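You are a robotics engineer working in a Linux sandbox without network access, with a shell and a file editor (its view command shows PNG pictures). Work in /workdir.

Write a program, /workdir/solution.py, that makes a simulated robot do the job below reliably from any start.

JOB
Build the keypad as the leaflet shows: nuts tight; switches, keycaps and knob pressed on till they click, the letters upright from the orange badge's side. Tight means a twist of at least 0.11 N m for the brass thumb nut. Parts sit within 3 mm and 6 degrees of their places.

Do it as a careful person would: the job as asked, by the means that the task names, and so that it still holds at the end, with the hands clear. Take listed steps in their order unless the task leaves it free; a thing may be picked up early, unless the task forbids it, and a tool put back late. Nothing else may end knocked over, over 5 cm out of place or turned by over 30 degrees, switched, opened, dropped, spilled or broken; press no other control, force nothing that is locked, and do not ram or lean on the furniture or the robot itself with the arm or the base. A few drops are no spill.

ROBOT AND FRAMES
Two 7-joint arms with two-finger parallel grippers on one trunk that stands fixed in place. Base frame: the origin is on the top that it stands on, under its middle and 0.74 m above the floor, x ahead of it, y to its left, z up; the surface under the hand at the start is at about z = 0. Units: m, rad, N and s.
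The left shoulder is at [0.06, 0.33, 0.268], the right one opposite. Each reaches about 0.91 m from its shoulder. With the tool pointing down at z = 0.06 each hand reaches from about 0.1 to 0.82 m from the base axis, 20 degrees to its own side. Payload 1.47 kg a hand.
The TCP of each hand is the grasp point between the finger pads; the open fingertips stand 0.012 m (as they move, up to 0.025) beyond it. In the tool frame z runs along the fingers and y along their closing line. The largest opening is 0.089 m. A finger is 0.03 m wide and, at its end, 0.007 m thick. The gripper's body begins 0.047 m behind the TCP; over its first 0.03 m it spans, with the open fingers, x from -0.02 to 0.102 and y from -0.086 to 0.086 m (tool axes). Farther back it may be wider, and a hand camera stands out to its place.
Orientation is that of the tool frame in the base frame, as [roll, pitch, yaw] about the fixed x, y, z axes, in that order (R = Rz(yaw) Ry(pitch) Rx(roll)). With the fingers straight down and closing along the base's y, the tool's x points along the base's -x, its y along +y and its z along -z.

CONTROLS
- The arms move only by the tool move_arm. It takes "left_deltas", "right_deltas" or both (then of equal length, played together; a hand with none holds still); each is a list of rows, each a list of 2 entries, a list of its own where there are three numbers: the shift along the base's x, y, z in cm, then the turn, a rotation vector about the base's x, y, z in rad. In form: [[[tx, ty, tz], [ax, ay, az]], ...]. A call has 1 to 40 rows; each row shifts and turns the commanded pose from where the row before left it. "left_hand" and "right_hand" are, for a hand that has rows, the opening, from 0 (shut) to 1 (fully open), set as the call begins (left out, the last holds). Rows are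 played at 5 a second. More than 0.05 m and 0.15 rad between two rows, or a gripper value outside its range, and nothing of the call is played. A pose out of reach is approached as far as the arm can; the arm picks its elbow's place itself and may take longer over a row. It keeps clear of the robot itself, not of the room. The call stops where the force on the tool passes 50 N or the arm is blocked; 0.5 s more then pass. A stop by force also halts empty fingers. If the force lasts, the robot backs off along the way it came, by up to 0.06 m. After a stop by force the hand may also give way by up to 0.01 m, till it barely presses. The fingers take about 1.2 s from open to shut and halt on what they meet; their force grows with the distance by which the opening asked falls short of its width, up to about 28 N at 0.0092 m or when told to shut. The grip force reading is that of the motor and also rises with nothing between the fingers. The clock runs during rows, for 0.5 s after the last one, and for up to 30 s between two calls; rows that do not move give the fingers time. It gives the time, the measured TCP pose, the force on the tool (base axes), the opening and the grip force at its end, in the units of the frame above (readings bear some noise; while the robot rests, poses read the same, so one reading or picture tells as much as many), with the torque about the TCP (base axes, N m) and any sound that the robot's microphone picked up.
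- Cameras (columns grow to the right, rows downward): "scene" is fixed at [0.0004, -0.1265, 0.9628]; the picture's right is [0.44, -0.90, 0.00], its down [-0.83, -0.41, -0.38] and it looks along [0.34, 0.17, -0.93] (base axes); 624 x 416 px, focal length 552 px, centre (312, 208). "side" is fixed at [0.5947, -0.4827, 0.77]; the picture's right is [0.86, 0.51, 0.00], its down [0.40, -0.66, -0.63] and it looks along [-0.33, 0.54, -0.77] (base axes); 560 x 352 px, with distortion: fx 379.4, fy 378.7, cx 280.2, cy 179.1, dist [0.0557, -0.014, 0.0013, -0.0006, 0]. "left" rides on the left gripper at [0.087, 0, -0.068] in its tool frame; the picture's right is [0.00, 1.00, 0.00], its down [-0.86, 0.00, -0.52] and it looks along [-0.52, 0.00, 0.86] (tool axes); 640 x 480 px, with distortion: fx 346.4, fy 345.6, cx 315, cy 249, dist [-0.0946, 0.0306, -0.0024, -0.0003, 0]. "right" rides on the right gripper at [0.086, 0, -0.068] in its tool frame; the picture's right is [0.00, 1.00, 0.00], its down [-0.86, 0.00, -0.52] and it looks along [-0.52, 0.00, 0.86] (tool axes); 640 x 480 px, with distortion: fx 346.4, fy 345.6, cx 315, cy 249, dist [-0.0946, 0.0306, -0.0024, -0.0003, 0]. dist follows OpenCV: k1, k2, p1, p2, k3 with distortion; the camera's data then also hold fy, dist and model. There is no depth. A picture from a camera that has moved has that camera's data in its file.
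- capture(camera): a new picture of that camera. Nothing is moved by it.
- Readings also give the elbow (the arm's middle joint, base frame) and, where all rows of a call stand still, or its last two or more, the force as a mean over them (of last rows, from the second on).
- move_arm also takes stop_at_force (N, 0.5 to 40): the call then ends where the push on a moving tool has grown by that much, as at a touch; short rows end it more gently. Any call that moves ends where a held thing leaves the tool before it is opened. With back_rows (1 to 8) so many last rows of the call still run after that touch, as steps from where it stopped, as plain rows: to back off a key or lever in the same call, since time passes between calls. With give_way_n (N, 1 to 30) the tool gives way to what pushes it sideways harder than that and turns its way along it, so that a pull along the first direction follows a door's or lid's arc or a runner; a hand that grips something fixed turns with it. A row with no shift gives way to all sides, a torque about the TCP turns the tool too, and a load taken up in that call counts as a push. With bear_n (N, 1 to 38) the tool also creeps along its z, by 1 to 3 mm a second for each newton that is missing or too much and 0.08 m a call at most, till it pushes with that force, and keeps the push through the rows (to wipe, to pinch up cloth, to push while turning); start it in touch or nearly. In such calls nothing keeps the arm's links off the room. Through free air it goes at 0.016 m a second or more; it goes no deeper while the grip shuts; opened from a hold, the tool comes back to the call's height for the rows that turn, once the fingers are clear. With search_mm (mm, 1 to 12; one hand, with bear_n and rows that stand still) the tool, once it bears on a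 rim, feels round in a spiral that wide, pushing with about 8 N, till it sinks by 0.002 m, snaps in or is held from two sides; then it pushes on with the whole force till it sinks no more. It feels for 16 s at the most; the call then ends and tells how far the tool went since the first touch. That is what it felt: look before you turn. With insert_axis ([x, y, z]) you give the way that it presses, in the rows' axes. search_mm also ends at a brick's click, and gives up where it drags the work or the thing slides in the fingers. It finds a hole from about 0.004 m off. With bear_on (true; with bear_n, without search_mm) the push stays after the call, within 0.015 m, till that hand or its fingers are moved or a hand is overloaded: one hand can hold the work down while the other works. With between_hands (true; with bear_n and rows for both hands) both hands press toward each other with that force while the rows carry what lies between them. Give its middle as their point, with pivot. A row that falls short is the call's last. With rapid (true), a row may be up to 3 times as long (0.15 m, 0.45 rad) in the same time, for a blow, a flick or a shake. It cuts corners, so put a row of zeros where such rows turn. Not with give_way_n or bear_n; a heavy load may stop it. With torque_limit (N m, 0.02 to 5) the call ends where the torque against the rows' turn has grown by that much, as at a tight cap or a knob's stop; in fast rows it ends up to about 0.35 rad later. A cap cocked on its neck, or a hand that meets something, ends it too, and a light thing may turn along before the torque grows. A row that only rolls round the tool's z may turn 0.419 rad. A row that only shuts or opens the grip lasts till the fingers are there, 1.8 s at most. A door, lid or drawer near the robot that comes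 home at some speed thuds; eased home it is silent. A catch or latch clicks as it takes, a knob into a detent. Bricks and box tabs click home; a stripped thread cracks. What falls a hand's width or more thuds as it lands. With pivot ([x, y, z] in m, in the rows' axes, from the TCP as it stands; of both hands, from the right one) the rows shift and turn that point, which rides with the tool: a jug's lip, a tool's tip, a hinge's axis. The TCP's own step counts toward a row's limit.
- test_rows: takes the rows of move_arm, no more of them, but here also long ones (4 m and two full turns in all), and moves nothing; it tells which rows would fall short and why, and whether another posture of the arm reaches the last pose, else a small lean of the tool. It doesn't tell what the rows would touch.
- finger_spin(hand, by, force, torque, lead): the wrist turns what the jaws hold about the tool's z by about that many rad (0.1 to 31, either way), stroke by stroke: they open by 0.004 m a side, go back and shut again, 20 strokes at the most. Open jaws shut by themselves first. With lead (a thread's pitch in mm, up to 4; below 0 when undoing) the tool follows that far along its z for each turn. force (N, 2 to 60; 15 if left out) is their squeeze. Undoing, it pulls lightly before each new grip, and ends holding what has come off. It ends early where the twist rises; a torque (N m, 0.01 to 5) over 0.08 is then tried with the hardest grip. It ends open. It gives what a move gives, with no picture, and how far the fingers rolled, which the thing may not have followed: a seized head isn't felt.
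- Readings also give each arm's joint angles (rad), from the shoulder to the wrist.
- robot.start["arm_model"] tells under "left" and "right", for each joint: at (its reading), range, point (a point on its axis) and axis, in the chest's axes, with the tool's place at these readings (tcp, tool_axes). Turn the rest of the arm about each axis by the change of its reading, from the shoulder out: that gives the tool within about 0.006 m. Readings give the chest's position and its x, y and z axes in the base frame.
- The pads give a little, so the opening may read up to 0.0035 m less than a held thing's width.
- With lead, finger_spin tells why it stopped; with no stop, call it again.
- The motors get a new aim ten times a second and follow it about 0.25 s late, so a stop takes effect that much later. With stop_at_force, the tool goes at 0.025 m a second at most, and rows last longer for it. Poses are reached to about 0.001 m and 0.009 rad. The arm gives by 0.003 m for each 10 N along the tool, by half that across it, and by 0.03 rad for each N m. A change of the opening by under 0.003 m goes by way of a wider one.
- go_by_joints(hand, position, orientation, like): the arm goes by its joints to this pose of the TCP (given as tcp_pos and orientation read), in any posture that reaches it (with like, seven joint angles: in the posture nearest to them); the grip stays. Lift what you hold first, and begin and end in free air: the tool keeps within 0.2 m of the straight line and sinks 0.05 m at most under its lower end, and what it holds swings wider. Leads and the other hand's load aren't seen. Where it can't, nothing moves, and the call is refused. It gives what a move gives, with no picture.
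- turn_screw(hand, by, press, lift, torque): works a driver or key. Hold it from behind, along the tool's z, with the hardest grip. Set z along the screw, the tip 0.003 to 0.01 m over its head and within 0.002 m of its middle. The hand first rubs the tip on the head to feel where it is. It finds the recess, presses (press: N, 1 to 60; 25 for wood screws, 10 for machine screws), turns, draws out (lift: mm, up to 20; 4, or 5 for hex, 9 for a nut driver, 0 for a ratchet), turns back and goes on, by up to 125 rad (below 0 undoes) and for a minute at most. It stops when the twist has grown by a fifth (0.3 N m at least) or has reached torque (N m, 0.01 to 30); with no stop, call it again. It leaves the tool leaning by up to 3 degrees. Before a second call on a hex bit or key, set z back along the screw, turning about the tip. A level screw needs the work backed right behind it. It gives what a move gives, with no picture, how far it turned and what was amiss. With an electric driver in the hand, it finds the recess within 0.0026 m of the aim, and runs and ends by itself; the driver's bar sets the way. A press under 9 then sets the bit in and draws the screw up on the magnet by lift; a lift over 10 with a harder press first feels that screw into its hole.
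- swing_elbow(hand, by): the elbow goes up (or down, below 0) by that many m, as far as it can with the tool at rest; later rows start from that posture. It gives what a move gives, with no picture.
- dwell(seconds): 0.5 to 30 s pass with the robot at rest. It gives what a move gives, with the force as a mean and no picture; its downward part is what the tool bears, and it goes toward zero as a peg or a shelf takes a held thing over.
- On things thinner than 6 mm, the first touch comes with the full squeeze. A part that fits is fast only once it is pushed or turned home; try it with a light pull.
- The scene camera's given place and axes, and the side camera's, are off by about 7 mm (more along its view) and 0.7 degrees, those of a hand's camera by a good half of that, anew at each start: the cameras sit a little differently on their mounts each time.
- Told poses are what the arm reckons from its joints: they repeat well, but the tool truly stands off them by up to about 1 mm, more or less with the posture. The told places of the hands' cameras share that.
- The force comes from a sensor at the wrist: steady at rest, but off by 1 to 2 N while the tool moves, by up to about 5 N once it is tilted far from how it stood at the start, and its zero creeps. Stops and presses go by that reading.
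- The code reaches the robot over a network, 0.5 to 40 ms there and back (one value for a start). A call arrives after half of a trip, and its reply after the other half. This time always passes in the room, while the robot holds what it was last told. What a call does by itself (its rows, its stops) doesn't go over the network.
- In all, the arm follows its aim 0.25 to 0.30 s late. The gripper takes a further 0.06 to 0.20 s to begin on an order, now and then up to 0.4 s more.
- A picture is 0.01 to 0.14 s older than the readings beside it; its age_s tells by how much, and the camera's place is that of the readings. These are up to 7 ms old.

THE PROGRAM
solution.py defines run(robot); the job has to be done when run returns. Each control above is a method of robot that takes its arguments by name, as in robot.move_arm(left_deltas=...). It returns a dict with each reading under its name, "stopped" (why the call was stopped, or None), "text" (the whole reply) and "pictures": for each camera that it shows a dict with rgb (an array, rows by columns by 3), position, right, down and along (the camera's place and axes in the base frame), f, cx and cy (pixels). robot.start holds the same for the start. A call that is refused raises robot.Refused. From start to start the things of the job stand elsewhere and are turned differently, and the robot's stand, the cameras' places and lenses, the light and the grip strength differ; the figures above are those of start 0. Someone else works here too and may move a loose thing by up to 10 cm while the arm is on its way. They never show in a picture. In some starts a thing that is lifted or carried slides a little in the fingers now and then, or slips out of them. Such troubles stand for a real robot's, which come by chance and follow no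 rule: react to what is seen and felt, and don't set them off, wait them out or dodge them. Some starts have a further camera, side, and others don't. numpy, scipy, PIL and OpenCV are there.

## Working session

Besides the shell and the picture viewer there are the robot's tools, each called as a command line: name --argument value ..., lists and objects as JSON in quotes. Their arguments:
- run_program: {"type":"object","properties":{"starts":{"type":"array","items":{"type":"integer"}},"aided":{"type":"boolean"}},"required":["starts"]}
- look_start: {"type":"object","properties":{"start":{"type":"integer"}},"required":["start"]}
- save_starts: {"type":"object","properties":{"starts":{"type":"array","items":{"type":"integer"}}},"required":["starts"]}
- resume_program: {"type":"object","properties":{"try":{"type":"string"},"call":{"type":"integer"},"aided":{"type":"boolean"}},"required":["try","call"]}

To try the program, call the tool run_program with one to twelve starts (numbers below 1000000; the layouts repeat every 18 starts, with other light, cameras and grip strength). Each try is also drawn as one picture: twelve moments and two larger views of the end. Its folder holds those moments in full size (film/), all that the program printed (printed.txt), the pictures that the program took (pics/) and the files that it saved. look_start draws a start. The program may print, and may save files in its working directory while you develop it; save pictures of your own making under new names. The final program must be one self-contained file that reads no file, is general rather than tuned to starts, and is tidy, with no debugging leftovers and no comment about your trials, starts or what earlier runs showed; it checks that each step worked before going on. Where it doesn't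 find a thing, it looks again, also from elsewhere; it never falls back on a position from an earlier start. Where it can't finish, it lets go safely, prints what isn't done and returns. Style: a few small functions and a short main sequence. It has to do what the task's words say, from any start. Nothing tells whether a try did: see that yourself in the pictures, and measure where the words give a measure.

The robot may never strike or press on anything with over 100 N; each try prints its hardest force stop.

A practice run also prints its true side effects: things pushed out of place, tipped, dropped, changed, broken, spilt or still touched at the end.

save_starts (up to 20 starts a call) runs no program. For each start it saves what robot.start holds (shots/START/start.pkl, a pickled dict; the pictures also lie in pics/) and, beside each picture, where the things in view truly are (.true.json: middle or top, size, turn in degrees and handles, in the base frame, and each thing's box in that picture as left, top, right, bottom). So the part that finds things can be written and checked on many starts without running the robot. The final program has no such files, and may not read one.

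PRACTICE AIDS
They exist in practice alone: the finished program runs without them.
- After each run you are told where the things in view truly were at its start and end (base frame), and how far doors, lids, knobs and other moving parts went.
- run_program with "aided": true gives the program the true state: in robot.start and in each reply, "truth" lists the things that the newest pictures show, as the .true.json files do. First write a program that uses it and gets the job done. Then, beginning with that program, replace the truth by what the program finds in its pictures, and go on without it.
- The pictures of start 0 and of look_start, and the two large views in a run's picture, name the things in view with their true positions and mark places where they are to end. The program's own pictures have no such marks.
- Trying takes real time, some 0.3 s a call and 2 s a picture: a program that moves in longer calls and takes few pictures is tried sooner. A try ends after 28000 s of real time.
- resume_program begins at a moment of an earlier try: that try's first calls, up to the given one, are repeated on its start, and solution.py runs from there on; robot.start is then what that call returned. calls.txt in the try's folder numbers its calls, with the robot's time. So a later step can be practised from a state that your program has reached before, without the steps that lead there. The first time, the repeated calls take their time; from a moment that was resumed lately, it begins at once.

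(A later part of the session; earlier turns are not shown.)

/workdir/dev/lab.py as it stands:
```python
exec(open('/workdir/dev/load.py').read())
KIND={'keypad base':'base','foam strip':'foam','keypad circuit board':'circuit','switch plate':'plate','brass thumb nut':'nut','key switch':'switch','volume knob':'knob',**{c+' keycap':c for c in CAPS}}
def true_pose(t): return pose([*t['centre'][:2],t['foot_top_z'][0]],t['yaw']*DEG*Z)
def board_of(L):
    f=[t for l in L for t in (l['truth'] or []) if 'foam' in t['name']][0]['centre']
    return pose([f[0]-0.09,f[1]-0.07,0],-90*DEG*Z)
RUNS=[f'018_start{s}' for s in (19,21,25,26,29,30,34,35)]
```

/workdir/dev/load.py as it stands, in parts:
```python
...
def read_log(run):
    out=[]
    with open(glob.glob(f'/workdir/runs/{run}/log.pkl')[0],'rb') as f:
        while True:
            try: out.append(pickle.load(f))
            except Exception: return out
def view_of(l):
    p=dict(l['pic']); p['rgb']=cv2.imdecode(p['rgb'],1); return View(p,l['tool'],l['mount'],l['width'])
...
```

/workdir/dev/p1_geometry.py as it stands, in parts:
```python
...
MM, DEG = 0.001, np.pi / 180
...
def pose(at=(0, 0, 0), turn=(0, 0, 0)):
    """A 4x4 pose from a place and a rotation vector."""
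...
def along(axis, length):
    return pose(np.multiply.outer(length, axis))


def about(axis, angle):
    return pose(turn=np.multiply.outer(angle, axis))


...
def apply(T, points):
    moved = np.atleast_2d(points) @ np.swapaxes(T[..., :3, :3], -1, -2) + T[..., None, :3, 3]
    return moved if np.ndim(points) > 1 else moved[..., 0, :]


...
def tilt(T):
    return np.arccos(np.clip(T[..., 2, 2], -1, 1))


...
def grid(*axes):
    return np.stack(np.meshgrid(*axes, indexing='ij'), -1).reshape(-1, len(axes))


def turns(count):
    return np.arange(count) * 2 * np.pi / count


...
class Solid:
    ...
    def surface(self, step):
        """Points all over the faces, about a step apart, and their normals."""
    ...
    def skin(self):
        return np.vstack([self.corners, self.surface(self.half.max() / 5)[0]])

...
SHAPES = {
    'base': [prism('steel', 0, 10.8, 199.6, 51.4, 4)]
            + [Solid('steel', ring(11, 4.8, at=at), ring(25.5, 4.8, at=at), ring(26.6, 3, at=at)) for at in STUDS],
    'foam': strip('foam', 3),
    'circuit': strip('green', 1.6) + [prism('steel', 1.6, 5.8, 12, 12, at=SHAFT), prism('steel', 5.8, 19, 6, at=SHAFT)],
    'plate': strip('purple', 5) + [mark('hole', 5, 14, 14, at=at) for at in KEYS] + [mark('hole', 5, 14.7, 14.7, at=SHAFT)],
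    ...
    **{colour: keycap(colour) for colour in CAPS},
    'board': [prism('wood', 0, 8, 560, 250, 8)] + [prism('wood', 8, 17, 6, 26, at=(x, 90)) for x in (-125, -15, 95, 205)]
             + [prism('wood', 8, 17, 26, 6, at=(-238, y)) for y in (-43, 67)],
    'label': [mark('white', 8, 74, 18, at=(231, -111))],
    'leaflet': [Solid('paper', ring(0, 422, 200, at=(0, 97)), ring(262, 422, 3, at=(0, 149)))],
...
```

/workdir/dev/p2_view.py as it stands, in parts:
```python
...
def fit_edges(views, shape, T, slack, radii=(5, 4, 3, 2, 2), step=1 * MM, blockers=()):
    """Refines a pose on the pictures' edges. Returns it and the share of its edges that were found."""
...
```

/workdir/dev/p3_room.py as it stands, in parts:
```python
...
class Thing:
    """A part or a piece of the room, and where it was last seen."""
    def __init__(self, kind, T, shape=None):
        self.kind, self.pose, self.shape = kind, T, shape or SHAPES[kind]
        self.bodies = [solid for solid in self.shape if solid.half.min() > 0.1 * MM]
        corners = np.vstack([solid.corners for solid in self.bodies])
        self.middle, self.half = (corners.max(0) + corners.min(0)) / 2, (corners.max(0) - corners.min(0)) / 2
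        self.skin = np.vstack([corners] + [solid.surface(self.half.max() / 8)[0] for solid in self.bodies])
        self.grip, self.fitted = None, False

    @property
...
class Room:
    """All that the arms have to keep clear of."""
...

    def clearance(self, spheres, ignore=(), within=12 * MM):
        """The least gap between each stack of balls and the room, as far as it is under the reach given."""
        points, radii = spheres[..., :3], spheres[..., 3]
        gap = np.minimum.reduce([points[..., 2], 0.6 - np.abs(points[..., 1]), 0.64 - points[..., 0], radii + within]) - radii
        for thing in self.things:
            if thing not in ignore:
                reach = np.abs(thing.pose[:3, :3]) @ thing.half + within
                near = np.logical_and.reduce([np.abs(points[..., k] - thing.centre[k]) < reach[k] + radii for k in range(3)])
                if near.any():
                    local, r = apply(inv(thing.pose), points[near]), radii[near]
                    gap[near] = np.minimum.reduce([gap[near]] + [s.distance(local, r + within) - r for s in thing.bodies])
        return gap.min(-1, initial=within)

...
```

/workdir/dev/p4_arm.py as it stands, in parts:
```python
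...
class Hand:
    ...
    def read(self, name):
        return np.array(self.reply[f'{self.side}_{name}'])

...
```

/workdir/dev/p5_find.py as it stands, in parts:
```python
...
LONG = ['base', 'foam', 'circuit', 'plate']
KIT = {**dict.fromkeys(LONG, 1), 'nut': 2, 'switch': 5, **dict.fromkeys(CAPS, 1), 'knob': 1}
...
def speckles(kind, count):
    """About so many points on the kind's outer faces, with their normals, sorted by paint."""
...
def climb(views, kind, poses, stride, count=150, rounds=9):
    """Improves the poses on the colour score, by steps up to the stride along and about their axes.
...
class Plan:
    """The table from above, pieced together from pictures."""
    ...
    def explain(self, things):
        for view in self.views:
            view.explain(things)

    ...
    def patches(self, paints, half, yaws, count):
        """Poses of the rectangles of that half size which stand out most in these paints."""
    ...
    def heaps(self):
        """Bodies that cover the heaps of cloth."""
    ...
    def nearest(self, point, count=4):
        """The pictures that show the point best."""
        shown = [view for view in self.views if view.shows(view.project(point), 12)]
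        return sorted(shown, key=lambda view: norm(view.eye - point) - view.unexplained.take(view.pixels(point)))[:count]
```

View /workdir/tmp/a.png

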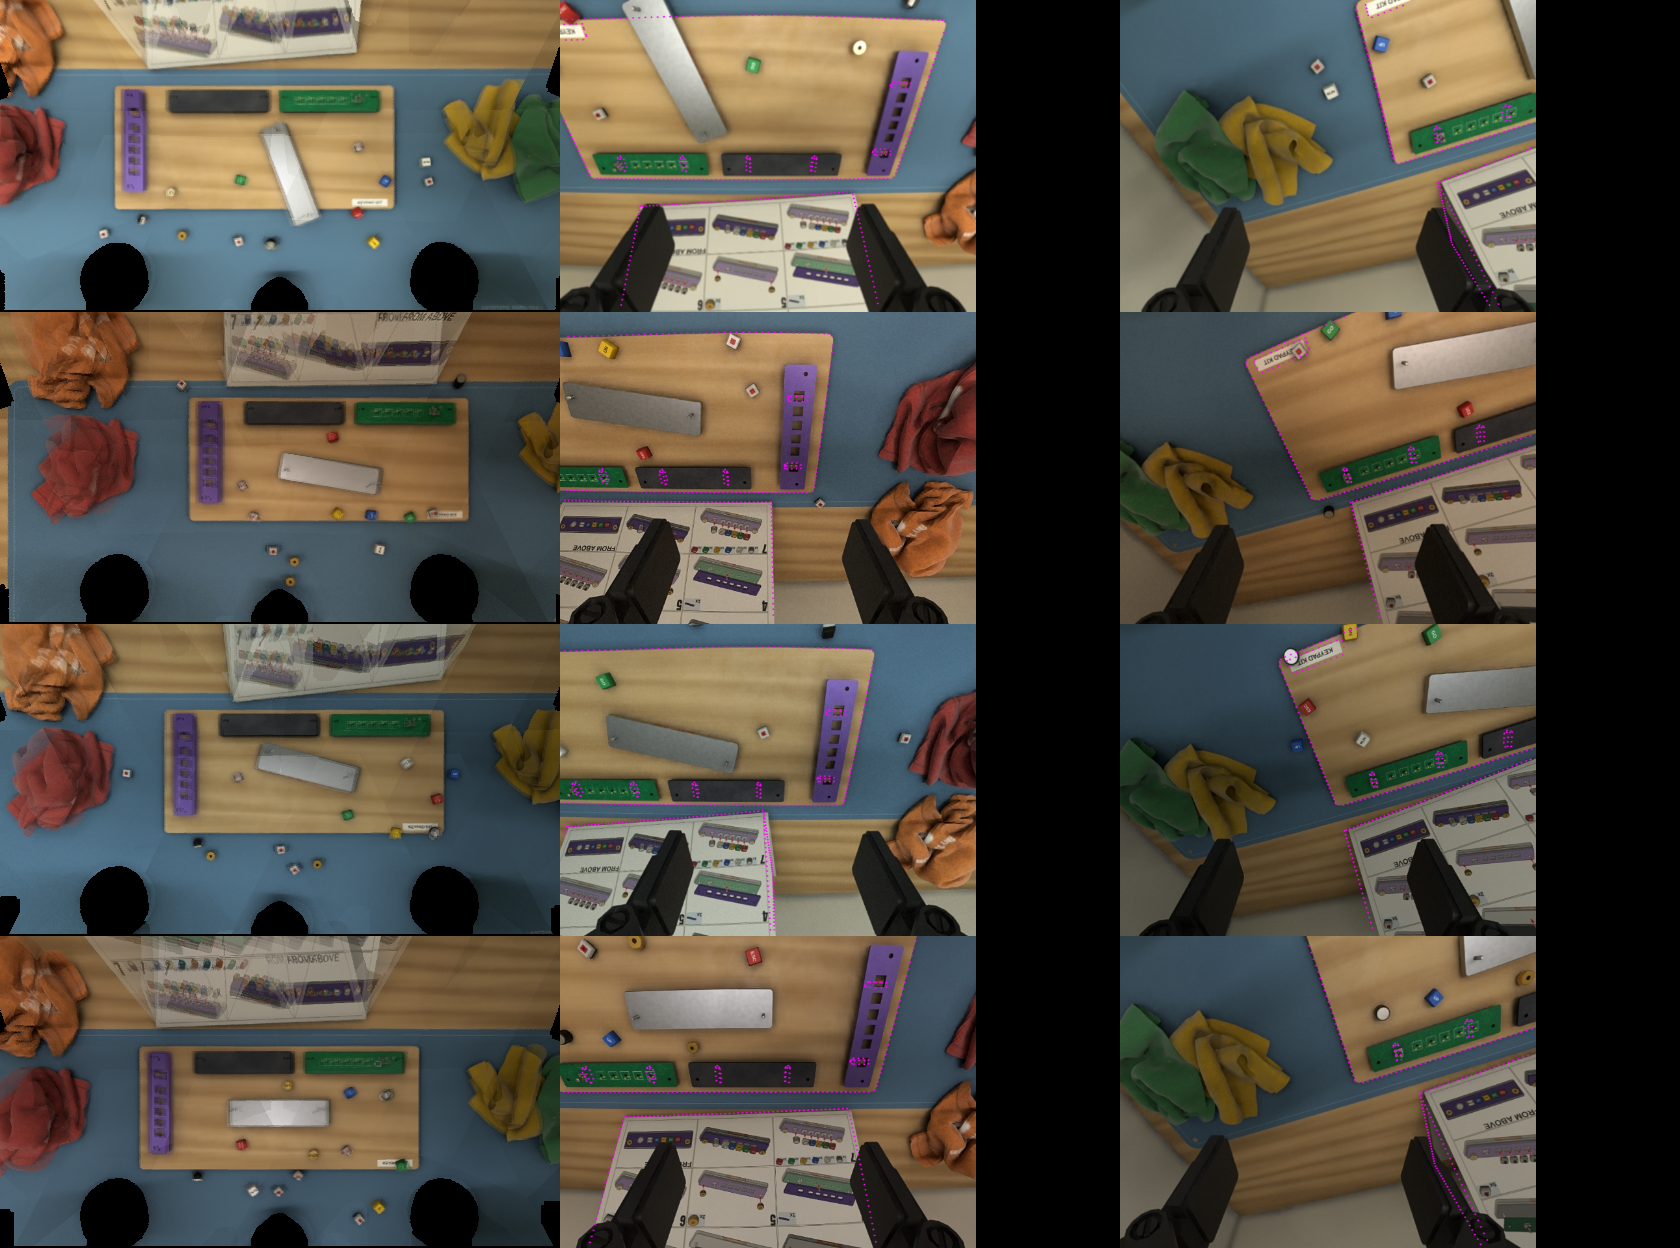

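```bash
cd /workdir; rm -f .gitignore; python3 - <<'E'
s=open('dev/p1_geometry.py').read()
s=s.replace("at=(x, 90)","at=(x, 88)").replace("for y in (-43, 67)","for y in (-45, 65)").replace("at=(231, -111)","at=(231, -111.5)")
open('dev/p1_geometry.py','w').write(s)
s=open('dev/p3_room.py').read()
s=s.replace('''        corners = np.vstack([solid.corners for solid in self.bodies])
        self.middle, self.half = (corners.max(0) + corners.min(0)) / 2, (corners.max(0) - corners.min(0)) / 2
        self.skin = np.vstack([corners] + [solid.surface(self.half.max() / 8)[0] for solid in self.bodies])
        self.grip, self.fitted = None, False
''','''        self.skin = np.vstack([solid.skin for solid in self.shape])
        self.middle, self.half = (self.skin.max(0) + self.skin.min(0)) / 2, (self.skin.max(0) - self.skin.min(0)) / 2
        self.grip, self.fitted, self.score = None, False, 0.0
''').replace("        self.bodies = [solid for solid in self.shape if solid.half.min() > 0.1 * MM]\n","        self.bodies = [solid for solid in self.shape if solid.half.min() > 0.1 * MM] or self.shape\n")
open('dev/p3_room.py','w').write(s)
E
cat >> dev/p5_find.py <<'E'


def rough_poses(views, kind, point, count):
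    """Poses of a small part near the point, upright ones first, with their colour scores."""
    centred = pose(-Thing(kind, pose()).middle)
    upright = pose(point + grid([-3, 3], [-3, 3], [0]) * MM)[:, None] @ about(Z, np.array([0, 30, 60]) * DEG)
    tumbled = about(Z, turns(8))[:, None, None] @ about(X, np.array([35, 90, 130, 180]) * DEG)[:, None] @ about(Z, [0, 45 * DEG])
    first, scores = climb(views, kind, upright.reshape(-1, 4, 4) @ centred, [4 * MM] * 3 + [0, 0, 0.3], count)
    others, more = climb(views, kind, pose(apply(first[0], -centred[:3, 3])) @ tumbled.reshape(-1, 4, 4) @ centred,
                         [2.5 * MM] * 3 + [0.3] * 3, count)
    return np.vstack([first[:1], others]), np.r_[scores[0], more - 0.03]


def long_pose(views, kind, T):
    """The pose of a long part near T, the right way round, with the share of its edges that were found."""
    guesses = T @ pose(grid([-8, 8], [-4, 4], [0]) * MM)
    poses, scores = climb(views, kind, guesses, [6 * MM, 5 * MM, 4 * MM, 0.12, 0.04, 0.05], 1200)
    fits = [fit_edges(views, SHAPES[kind], poses[0] @ about(Z, turn), [3 * MM] * 3 + [0.1, 0.03, 0.03], step=2 * MM)
            for turn in turns(2)]
    details = [fit_edges(views, SHAPES[kind][1:], T, [0.5 * MM] * 3 + [0.002] * 3, (2, 2), 0.5 * MM)[1] for T, _ in fits]
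    return *fits[np.argmax(details)], scores[0], details


def find_furniture(plan, room):
    board = plan.patches(['wood'], np.array([0.28, 0.125]), np.arange(-102, -77, 3) * DEG, 1) @ along(Z, -11 * MM)
    board = climb(plan.views, 'board', board, [4 * MM, 4 * MM, 0, 0, 0, 0.02], 3000)[0][0]
    board = fit_edges(plan.views, SHAPES['board'][:1], board, [3 * MM, 3 * MM, 1e-5, 1e-4, 1e-4, 0.02], step=5 * MM)[0]
    guesses = board @ pose(grid(np.linspace(-0.16, 0.16, 9), [0.145, 0.185], [0]))
    leaflet = climb(plan.views, 'leaflet', guesses, [20 * MM, 20 * MM, 0, 0, 0, 0.08], 2000)[0][0]
    room.things += [Thing('board', board), Thing('label', board), Thing('leaflet', leaflet)]


def find_parts(plan, room):
    """Finds the parts that the room does not know of, and the heaps of cloth."""
    missing = {kind: count - len(room.all(kind)) for kind, count in KIT.items()}
    for kind in filter(missing.get, LONG):
        plan.explain(room.things)
        part = Thing(kind, pose())
        T = plan.patches([part.shape[0].paint], part.half[:2], turns(72)[:36], 1)[0]
        part.pose, share, part.score, det = long_pose(plan.nearest(T[:3, 3]), kind, T @ along(Z, -3 * MM))
        part.note = (round(share, 2), np.round(det, 2))
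        room.things.append(part)
    plan.explain(room.things)
    room.things += plan.heaps()
    plan.explain(room.things)
    suspects = []
    for kind in (kind for kind in KIT if missing[kind] and kind not in LONG):
        for T in plan.patches(list(speckles(kind, 80)), np.full(2, 8 * MM), [0.0], missing[kind] + 4):
            views = plan.nearest(T[:3, 3])
            if views:
                poses, scores = rough_poses(views, kind, T[:3, 3], 80)
                suspects.append(Thing(kind, poses[scores.argmax()]))
                suspects[-1].score = scores.max()
    room.suspects = sorted(suspects, key=lambda part: -part.score)
    for part in room.suspects:
        if missing[part.kind] and part.score > 0.2 and all(norm(part.centre - other.centre) > 10 * MM for other in room.things):
            room.things.append(part)
            missing[part.kind] -= 1
E
python3 - <<'E'
s=open('/workdir/dev/p3_room.py').read()
s=s.replace('''    def clearance(self, spheres''','''    def all(self, kind):
        return [thing for thing in self.things if thing.kind == kind]

    def clearance(self, spheres''')
open('/workdir/dev/p3_room.py','w').write(s)
E
cat > tmp/v4.py <<'E'
exec(open('/workdir/dev/lab.py').read())
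ims=[]
for r in RUNS:
    L=read_log(r); S=[l for l in L if l['tag']=='survey']; V=[view_of(l) for l in S]; t=time.time()
    room=Room(); plan=Plan(V); plan.explain(room.things); find_furniture(plan,room); find_parts(plan,room)
    print(r,'t',round(time.time()-t,1))
    TT=[t for l in S for t in l['truth'] if t['name'] in KIND]
    for p in room.things:
        if p.kind in KIT:
            c=[t for t in TT if KIND[t['name']]==p.kind]; t=min(c,key=lambda t:norm(t['centre']-p.centre)) if c else None
            print(f'   {p.kind:8}{p.score:.2f}',(p.centre*1e3).round(0),f'tilt {tilt(p.pose)/DEG:.0f}', t and f'err {((p.centre-t["centre"])*1e3).round(1)} tilt {t["tilt"]}', (p.note, round(np.degrees(np.arctan2(p.pose[1,0],p.pose[0,0])),1), t['yaw']) if p.kind in LONG else '')
    print('   next',[(p.kind,round(float(p.score),2),(p.centre*1e3).round(0).tolist()) for p in room.suspects if p not in room.things][:5])
E
python3 tmp/v4.py
```

```text
018_start19 t 5.7
   base    1.37 [271. -21.  22.] tilt 1 err [-0.1  0.7  0.4] tilt 0 ((np.float32(0.76), array([0.01, 0.57], dtype=float32)), np.float64(-159.5), -159.0)
   foam    1.42 [417. 119.   9.] tilt 12 err [  3.8  -0.8 -10.4] tilt 0 ((np.float32(0.71), array([0.03, 0.22], dtype=float32)), np.float64(-89.9), -90.0)
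   circuit 1.26 [418. -97.  13.] tilt 13 err [  4.8   3.5 -14.5] tilt 0 ((np.float32(0.79), array([0.35, 0.29], dtype=float32)), np.float64(89.9), -90.0)
   plate   1.23 [335. 288.  20.] tilt 0 err [-0.3  0.1  0. ] tilt 0 ((np.float32(0.93), array([0.97, 0.51], dtype=float32)), np.float64(0.1), 0.0)
   yellow  1.10 [ 331. -433.   12.] tilt 27 err [ 199.5 -243.4    5.9] tilt 0 
   white   1.00 [ 295. -294.    6.] tilt 29 err [1.4 0.  0. ] tilt 0 
   nut     0.93 [ 317. -413.   14.] tilt 132 err [ 169.9 -606.9    7.8] tilt 0 
   nut     0.90 [ 327. -413.   17.] tilt 141 err [ 179.9 -606.9   11.5] tilt 0 
   red     0.90 [ 193. -156.   10.] tilt 22 err [-0.3  1.4 -0.9] tilt 27 
   green   0.72 [260.  77.  14.] tilt 161 err [1.  0.3 0.1] tilt 0 
   switch  0.71 [ 256. -299.    8.] tilt 7 err [ 0.5  0.7 -0.2] tilt 0 
   switch  0.69 [153. 351.  12.] tilt 0 err [ 1.8 -1.   3.9] tilt 0 
   blue    0.68 [ 257. -213.   11.] tilt 0 err [ 0.6 -0.8 -3.1] tilt 0 
   switch  0.68 [ 324. -158.   16.] tilt 0 err [0.1 0.8 0.1] tilt 0 
   switch  0.65 [179. 273.  10.] tilt 93 err [-0.7 -1.   2.5] tilt 99 
   switch  0.63 [135.  81.  11.] tilt 11 err [0.5 0.3 3. ] tilt 0 
   knob    0.44 [131.  16.   9.] tilt 0 None 
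   next [('yellow', 1.08, [288.0, -452.0, 9.0]), ('yellow', 0.84, [277.0, -415.0, 5.0]), ('yellow', 0.83, [282.0, -405.0, 8.0]), ('nut', 0.8, [280.0, -463.0, 10.0]), ('green', 0.69, [259.0, 75.0, 15.0])]
018_start21 t 5.6
   base    1.41 [ 295. -103.   16.] tilt 1 err [ 0.3 -1.9 -5.8] tilt 0 ((np.float32(0.83), array([0.61, 0.03], dtype=float32)), np.float64(80.7), 81.0)
   foam    1.23 [423. -30.   2.] tilt 1 err [ 10.2  -0.1 -17. ] tilt 0 ((np.float32(0.62), array([0.14, 0.5 ], dtype=float32)), np.float64(-90.1), -90.0)
   circuit 1.01 [ 418. -253.   12.] tilt 10 err [  5.4  -3.3 -15.4] tilt 0 ((np.float32(0.63), array([0.45, 0.37], dtype=float32)), np.float64(89.7), -90.0)
   plate   1.14 [336. 139.  19.] tilt 1 err [ 0.5  0.6 -0.9] tilt 0 ((np.float32(0.86), array([0.88, 0.48], dtype=float32)), np.float64(-0.0), 0.0)
   yellow  1.07 [ 301. -530.    5.] tilt 73 err [  85.8 -413.6   -8.8] tilt 0 
   nut     1.06 [ 325. -565.   12.] tilt 172 err [ 207.  -535.4    6.4] tilt 0 
   nut     0.90 [ 287. -570.   11.] tilt 169 err [ 168.7 -539.9    5.1] tilt 0 
   green   0.84 [ 207. -261.   13.] tilt 166 err [-0.7  0.1 -1.2] tilt 0 
   white   0.83 [ 142. -200.    7.] tilt 22 err [-0.6  1.2  1.2] tilt 0 
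   red     0.83 [ 369. -106.   13.] tilt 0 err [ 1.2  1.  -1.2] tilt 0 
   switch  0.72 [210.  52.  17.] tilt 0 err [-0.3  1.2  1. ] tilt 0 
   switch  0.71 [270.  74.  16.] tilt 21 err [-1.3  0.1  0.4] tilt 0 
   blue    0.69 [ 212. -184.   13.] tilt 0 err [-0.7 -0.9 -1. ] tilt 0 
   switch  0.67 [ 481. -361.   13.] tilt 67 err [263.6 -54.9  -3.1] tilt 0 
   switch  0.66 [476. 196.   8.] tilt 0 err [ 2.3  0.9 -0.4] tilt 0 
   switch  0.63 [140.  13.   9.] tilt 0 err [0.9 0.4 1.5] tilt 0 
   next [('yellow', 1.06, [296.0, -535.0, 6.0]), ('yellow', 1.06, [295.0, -538.0, 5.0]), ('nut', 1.01, [331.0, -564.0, 6.0]), ('green', 0.84, [207.0, -261.0, 13.0]), ('yellow', 0.83, [216.0, -118.0, 9.0])]
018_start25 t 5.7
   base    1.35 [330. -57.  21.] tilt 2 err [ 0.5 -0.4 -0.8] tilt 0 ((np.float32(0.8), array([0.06, 0.7 ], dtype=float32)), np.float64(-103.9), -104.0)
   foam    1.27 [424.  20.   1.] tilt 5 err [ 10.9   0.3 -18.4] tilt 0 ((np.float32(0.68), array([0.14, 0.36], dtype=float32)), np.float64(-89.4), -90.0)
   circuit 0.85 [ 418. -193.   14.] tilt 7 err [  5.5   7.1 -12.8] tilt 0 ((np.float32(0.67), array([0.39, 0.38], dtype=float32)), np.float64(89.2), -90.0)
   plate   1.14 [335. 188.  19.] tilt 3 err [ 0.1  0.4 -0.8] tilt 0 ((np.float32(0.78), array([0.81, 0.49], dtype=float32)), np.float64(0.0), 0.0)
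   nut     1.10 [ 325. -502.    5.] tilt 151 err [ 187.8 -426.1   -1.3] tilt 0 
   yellow  1.10 [ 326. -455.    4.] tilt 65 err [ 124.  -222.9   -9.7] tilt 0 
   blue    0.97 [ 318. -351.    8.] tilt 0 err [-0.6 -0.1  2.1] tilt 0 
   white   0.95 [ 341. -254.   14.] tilt 26 err [ 0.6 -0.2  0.3] tilt 0 
   nut     0.90 [ 290. -516.   14.] tilt 44 err [ 152.6 -439.9    8.5] tilt 0 
   red     0.89 [ 269. -315.   13.] tilt 38 err [ 0.3 -0.6 -1.1] tilt 0 
   green   0.80 [ 237. -137.   12.] tilt 171 err [-0.3 -1.1 -1.8] tilt 0 
   switch  0.78 [178. 164.   8.] tilt 117 err [-1.  -0.4  1.1] tilt 127 
   switch  0.72 [168.  -3.  10.] tilt 4 err [ 0.5 -0.3  2.4] tilt 0 
   switch  0.72 [320. 307.  10.] tilt 0 err [-0.1  0.5  1.9] tilt 0 
   switch  0.67 [128. -30.  11.] tilt 0 err [ 1.4 -0.2  3.2] tilt 0 
   switch  0.59 [ 202. -309.   20.] tilt 75 err [  75.4 -278.5   11.6] tilt 0 
   knob    0.23 [ 335. -252.    4.] tilt 0 None 
   next [('nut', 1.09, [326.0, -502.0, 8.0]), ('yellow', 1.07, [289.0, -551.0, 16.0]), ('yellow', 1.03, [294.0, -489.0, 5.0]), ('blue', 0.96, [318.0, -351.0, 8.0]), ('yellow', 0.95, [288.0, -502.0, 1.0])]
018_start26 t 5.7
   base    1.48 [265.   0.  22.] tilt 0 err [ 0.1  0.2 -0.2] tilt 0 ((np.float32(0.66), array([0.04, 0.87], dtype=float32)), np.float64(-89.9), -90.0)
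   foam    1.48 [369.  73.   5.] tilt 6 err [  6.4   2.6 -14.1] tilt 0 ((np.float32(0.81), array([0.04, 0.43], dtype=float32)), np.float64(-89.1), -90.0)
   circuit 1.23 [ 364. -152.   19.] tilt 8 err [ 1.2 -2.  -8.2] tilt 0 ((np.float32(0.66), array([0.47, 0.43], dtype=float32)), np.float64(90.1), -90.0)
   plate   1.22 [285. 238.  20.] tilt 0 err [-0.   0.  -0.4] tilt 0 ((np.float32(0.92), array([1.  , 0.53], dtype=float32)), np.float64(0.0), 0.0)
   nut     1.12 [ 277. -438.   18.] tilt 126 err [  93.5 -369.     4. ] tilt 0 
   yellow  1.10 [ 273. -409.    5.] tilt 52 err [ 198.9 -208.8   -0.7] tilt 0 
   nut     1.01 [320. -17.  17.] tilt 149 err [0.6 1.  2.6] tilt 0 
   green   0.95 [ 160. -243.   16.] tilt 0 err [-0.6  0.6  2. ] tilt 0 
   red     0.84 [203.  75.  14.] tilt 149 err [0.6 0.1 0.5] tilt 0 
   blue    0.77 [ 305. -142.   11.] tilt 0 err [ 0.5 -1.5 -2.5] tilt 0 
   white   0.76 [109.  52.   9.] tilt 18 err [-0.   0.3  3.1] tilt 0 
   switch  0.75 [136. 164.  10.] tilt 102 err [1.1 0.2 2.6] tilt 99 
   switch  0.71 [140. -37.  12.] tilt 0 err [0.5 1.1 3.1] tilt 12 
   switch  0.68 [ 191. -133.   17.] tilt 0 err [0.8 1.1 1. ] tilt 0 
   switch  0.66 [108.   2.  11.] tilt 0 err [1.7 0.9 3.3] tilt 0 
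   switch  0.63 [ 301. -215.   22.] tilt 33 err [110.6 -80.5   6.4] tilt 0 
   knob    0.24 [145. -39.   1.] tilt 29 None 
   next [('yellow', 1.09, [237.0, -501.0, 13.0]), ('nut', 0.97, [184.0, -69.0, 16.0]), ('nut', 0.96, [320.0, -19.0, 16.0]), ('green', 0.95, [161.0, -243.0, 16.0]), ('nut', 0.93, [183.0, -68.0, 14.0])]
018_start29 t 5.5
   base    1.38 [ 297. -100.   15.] tilt 3 err [ 1.4  1.4 -6.6] tilt 0 ((np.float32(0.67), array([0.57, 0.03], dtype=float32)), np.float64(87.9), 88.0)
   foam    1.45 [420.  20.   7.] tilt 3 err [  6.7   0.1 -12. ] tilt 0 ((np.float32(0.72), array([0.04, 0.56], dtype=float32)), np.float64(-90.6), -90.0)
   circuit 1.33 [ 380. -248.   22.] tilt 15 err [-0.4  0.  -0.5] tilt 14 ((np.float32(0.94), array([0.44, 0.84], dtype=float32)), np.float64(-91.5), -92.0)
   plate   1.13 [334. 188.  20.] tilt 0 err [-0.5 -0.4 -0.4] tilt 0 ((np.float32(0.88), array([0.89, 0.42], dtype=float32)), np.float64(-0.0), 0.0)
   nut     1.14 [ 328. -501.    3.] tilt 134 err [ -34.7 -420.   -10.7] tilt 0 
   yellow  1.11 [ 324. -456.    7.] tilt 63 err [  91.  -163.7   -6.8] tilt 0 
   nut     0.93 [361. -82.  17.] tilt 176 err [-1.6 -0.6  2.9] tilt 0 
   red     0.89 [ 340. -344.    5.] tilt 162 err [-0.1  0.3 -1.3] tilt 0 
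   green   0.88 [ 166. -132.    9.] tilt 9 err [-0.1 -0.   2.5] tilt 0 
   blue    0.81 [ 290. -322.   13.] tilt 21 err [-0.4 -1.9 -1. ] tilt 0 
   switch  0.81 [ 190. -209.   16.] tilt 96 err [-21.7  46.5   0.3] tilt 0 
   white   0.77 [ 126. -141.    9.] tilt 24 err [0.7 0.8 2.8] tilt 0 
   switch  0.77 [180.  46.   8.] tilt 99 err [1.1 0.8 1. ] tilt 99 
   switch  0.71 [ 230. -160.   18.] tilt 8 err [-1.3 -0.4  1.8] tilt 0 
   switch  0.66 [222.   0.  18.] tilt 35 err [-1.5  0.1  1.8] tilt 0 
   switch  0.65 [155. -10.  10.] tilt 0 err [0.7 0.8 2.1] tilt 0 
   next [('nut', 1.13, [330.0, -499.0, 6.0]), ('yellow', 1.11, [312.0, -468.0, 6.0]), ('yellow', 1.07, [289.0, -554.0, 13.0]), ('yellow', 1.06, [290.0, -493.0, 4.0]), ('nut', 0.9, [289.0, -519.0, 7.0])]
018_start30 t 5.7
   base    1.47 [266.  -1.  23.] tilt 3 err [ 0.6 -1.   0.8] tilt 0 ((np.float32(0.63), array([0.02, 0.73], dtype=float32)), np.float64(-90.0), -90.0)
   foam    1.47 [371.  72.   4.] tilt 17 err [  8.3   1.5 -14.8] tilt 0 ((np.float32(0.67), array([0.11, 0.37], dtype=float32)), np.float64(-88.9), -90.0)
   circuit 1.31 [ 317. -300.   16.] tilt 7 err [-0.2  0.1  1.4] tilt 7 ((np.float32(0.85), array([0.44, 0.78], dtype=float32)), np.float64(-165.7), -166.0)
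   plate   1.25 [286. 237.  20.] tilt 0 err [ 1.2 -0.8 -0.1] tilt 0 ((np.float32(0.8), array([0.86, 0.45], dtype=float32)), np.float64(0.1), 0.0)
   nut     1.12 [ 276. -439.   21.] tilt 0 err [-111.  -356.     6.9] tilt 0 
   yellow  1.10 [ 241. -504.   15.] tilt 18 err [ -51.5 -367.8    1. ] tilt 0 
   nut     0.97 [386. -84.  16.] tilt 141 err [-1.1 -1.1  1.9] tilt 0 
   red     0.85 [ 212. -192.   17.] tilt 0 err [ 0.4 -1.   3.1] tilt 0 
   green   0.85 [119.  53.  10.] tilt 10 err [ 1.1 -0.7  3.6] tilt 0 
   switch  0.82 [ 127. -164.   11.] tilt 109 err [ 1.  -0.5  3.9] tilt 127 
   white   0.80 [120. 102.  10.] tilt 19 err [1.4 0.2 3.6] tilt 0 
   switch  0.71 [204.  11.  19.] tilt 0 err [1.1 0.1 3. ] tilt 0 
   switch  0.65 [ 99. 213.  10.] tilt 1 err [ 0.3 -0.9  1.9] tilt 0 
   switch  0.63 [115. -29.  12.] tilt 8 err [ 1.5 -0.5  4.2] tilt 0 
   switch  0.62 [ 198. -103.   20.] tilt 31 err [72.5 59.9 13. ] tilt 127 
   blue    0.45 [  73. -256.    9.] tilt 180 err [2.9 1.4 2.8] tilt 0 
   next [('yellow', 1.05, [241.0, -445.0, 2.0]), ('yellow', 1.03, [278.0, -406.0, 4.0]), ('nut', 0.93, [388.0, -84.0, 15.0]), ('yellow', 0.88, [226.0, -465.0, 6.0]), ('green', 0.84, [120.0, 53.0, 10.0])]
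018_start34 t 5.7
   base    1.45 [315. -50.  20.] tilt 1 err [ 0.2 -0.5 -2.3] tilt 0 ((np.float32(0.88), array([0.06, 0.76], dtype=float32)), np.float64(-90.0), -90.0)
   foam    1.24 [423.  20.   1.] tilt 4 err [ 10.   -0.4 -17.7] tilt 0 ((np.float32(0.73), array([0.08, 0.39], dtype=float32)), np.float64(-89.7), -90.0)
   circuit 1.17 [ 417. -201.   11.] tilt 15 err [  4.   -1.4 -15.5] tilt 0 ((np.float32(0.78), array([0.53, 0.33], dtype=float32)), np.float64(89.2), -90.0)
   plate   1.15 [335. 189.  18.] tilt 2 err [-0.3  0.8 -1.9] tilt 0 ((np.float32(0.76), array([0.88, 0.39], dtype=float32)), np.float64(-0.1), 0.0)
   nut     1.14 [ 333. -504.   -2.] tilt 170 err [ 217.6 -491.1   -8. ] tilt 0 
   nut     1.13 [ 326. -498.    8.] tilt 141 err [ 210.8 -484.7    2.3] tilt 0 
   yellow  1.10 [ 330. -453.    6.] tilt 67 err [-101.2  -86.6   -0.1] tilt 0 
   green   0.89 [ 200. -183.   14.] tilt 166 err [-0.5  0.4 -0.5] tilt 0 
   white   0.87 [ 241. -224.   13.] tilt 42 err [-0.1 -0.4 -0.9] tilt 0 
   switch  0.86 [182.  26.   9.] tilt 157 err [-76.1  34.9  -7.3] tilt 0 
   blue    0.81 [187. -85.   8.] tilt 0 err [-0.   0.4  1.5] tilt 0 
   switch  0.79 [ 178. -327.    8.] tilt 100 err [-0.1 -0.6  1. ] tilt 99 
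   red     0.79 [ 140. -236.    6.] tilt 171 err [ 1.5  0.2 -0.3] tilt 0 
   switch  0.76 [368. -43.  15.] tilt 0 err [ 0.2  0.4 -0.8] tilt 0 
   switch  0.70 [ 351. -297.   18.] tilt 0 err [-1.2  0.2  1.9] tilt 0 
   switch  0.70 [257. -10.  15.] tilt 21 err [-0.6 -1.5 -1.3] tilt 0 
   knob    0.22 [ 238. -221.    4.] tilt 0 None 
   next [('yellow', 1.05, [288.0, -554.0, 14.0]), ('yellow', 1.03, [296.0, -489.0, 4.0]), ('yellow', 0.93, [282.0, -507.0, 2.0]), ('nut', 0.91, [283.0, -567.0, 13.0]), ('green', 0.89, [200.0, -183.0, 14.0])]
018_start35 t 5.8
   base    1.48 [265.   0.  22.] tilt 3 err [ 0.5  0.1 -0.1] tilt 0 ((np.float32(0.71), array([0.03, 0.79], dtype=float32)), np.float64(-89.9), -90.0)
   foam    1.45 [368.  73.   7.] tilt 11 err [  4.5   2.7 -11.5] tilt 0 ((np.float32(0.73), array([0.03, 0.48], dtype=float32)), np.float64(-89.5), -90.0)
   circuit 1.33 [ 347. -134.   23.] tilt 13 err [ 3.2 -0.4 -2.7] tilt 25 ((np.float32(0.74), array([0.35, 0.44], dtype=float32)), np.float64(-90.1), -90.0)
   plate   1.25 [285. 238.  20.] tilt 0 err [-0.  -0.  -0.1] tilt 0 ((np.float32(0.83), array([0.94, 0.47], dtype=float32)), np.float64(0.1), 0.0)
   nut     1.15 [ 275. -442.   15.] tilt 148 err [ 152.9 -435.2    8.6] tilt 0 
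   nut     1.14 [ 277. -463.    8.] tilt 161 err [ 155.4 -455.6    1.7] tilt 0 
   yellow  1.09 [ 271. -485.   11.] tilt 72 err [ 211.4 -367.2    4.7] tilt 0 
   white   1.05 [ 392. -311.    9.] tilt 21 err [ 0.9 -0.4  3.5] tilt 180 
   blue    0.99 [144. 123.  13.] tilt 15 err [-0.5 -0.   0.8] tilt 30 
   red     0.90 [ 356. -357.    3.] tilt 168 err [ 0.2 -1.2 -3. ] tilt 0 
   switch  0.74 [209. 156.  18.] tilt 17 err [-0.6 -1.4  2.1] tilt 0 
   switch  0.72 [ 279. -363.   13.] tilt 33 err [ 109.8 -103.1   -2.8] tilt 0 
   green   0.72 [207.  42.  13.] tilt 30 err [-0.5  0.1 -1. ] tilt 0 
   switch  0.68 [ 446. -235.   10.] tilt 0 err [-0.   0.5  1.9] tilt 0 
   switch  0.67 [213. -55.  18.] tilt 13 err [0.5 0.8 1.8] tilt 0 
   switch  0.67 [102. -95.   9.] tilt 0 err [0.4 0.  1.2] tilt 0 
   next [('blue', 0.95, [143.0, 123.0, 13.0]), ('nut', 0.88, [155.0, 356.0, 4.0]), ('nut', 0.81, [233.0, -517.0, 10.0]), ('yellow', 0.81, [227.0, -464.0, 3.0]), ('nut', 0.8, [236.0, -519.0, 8.0])]
```

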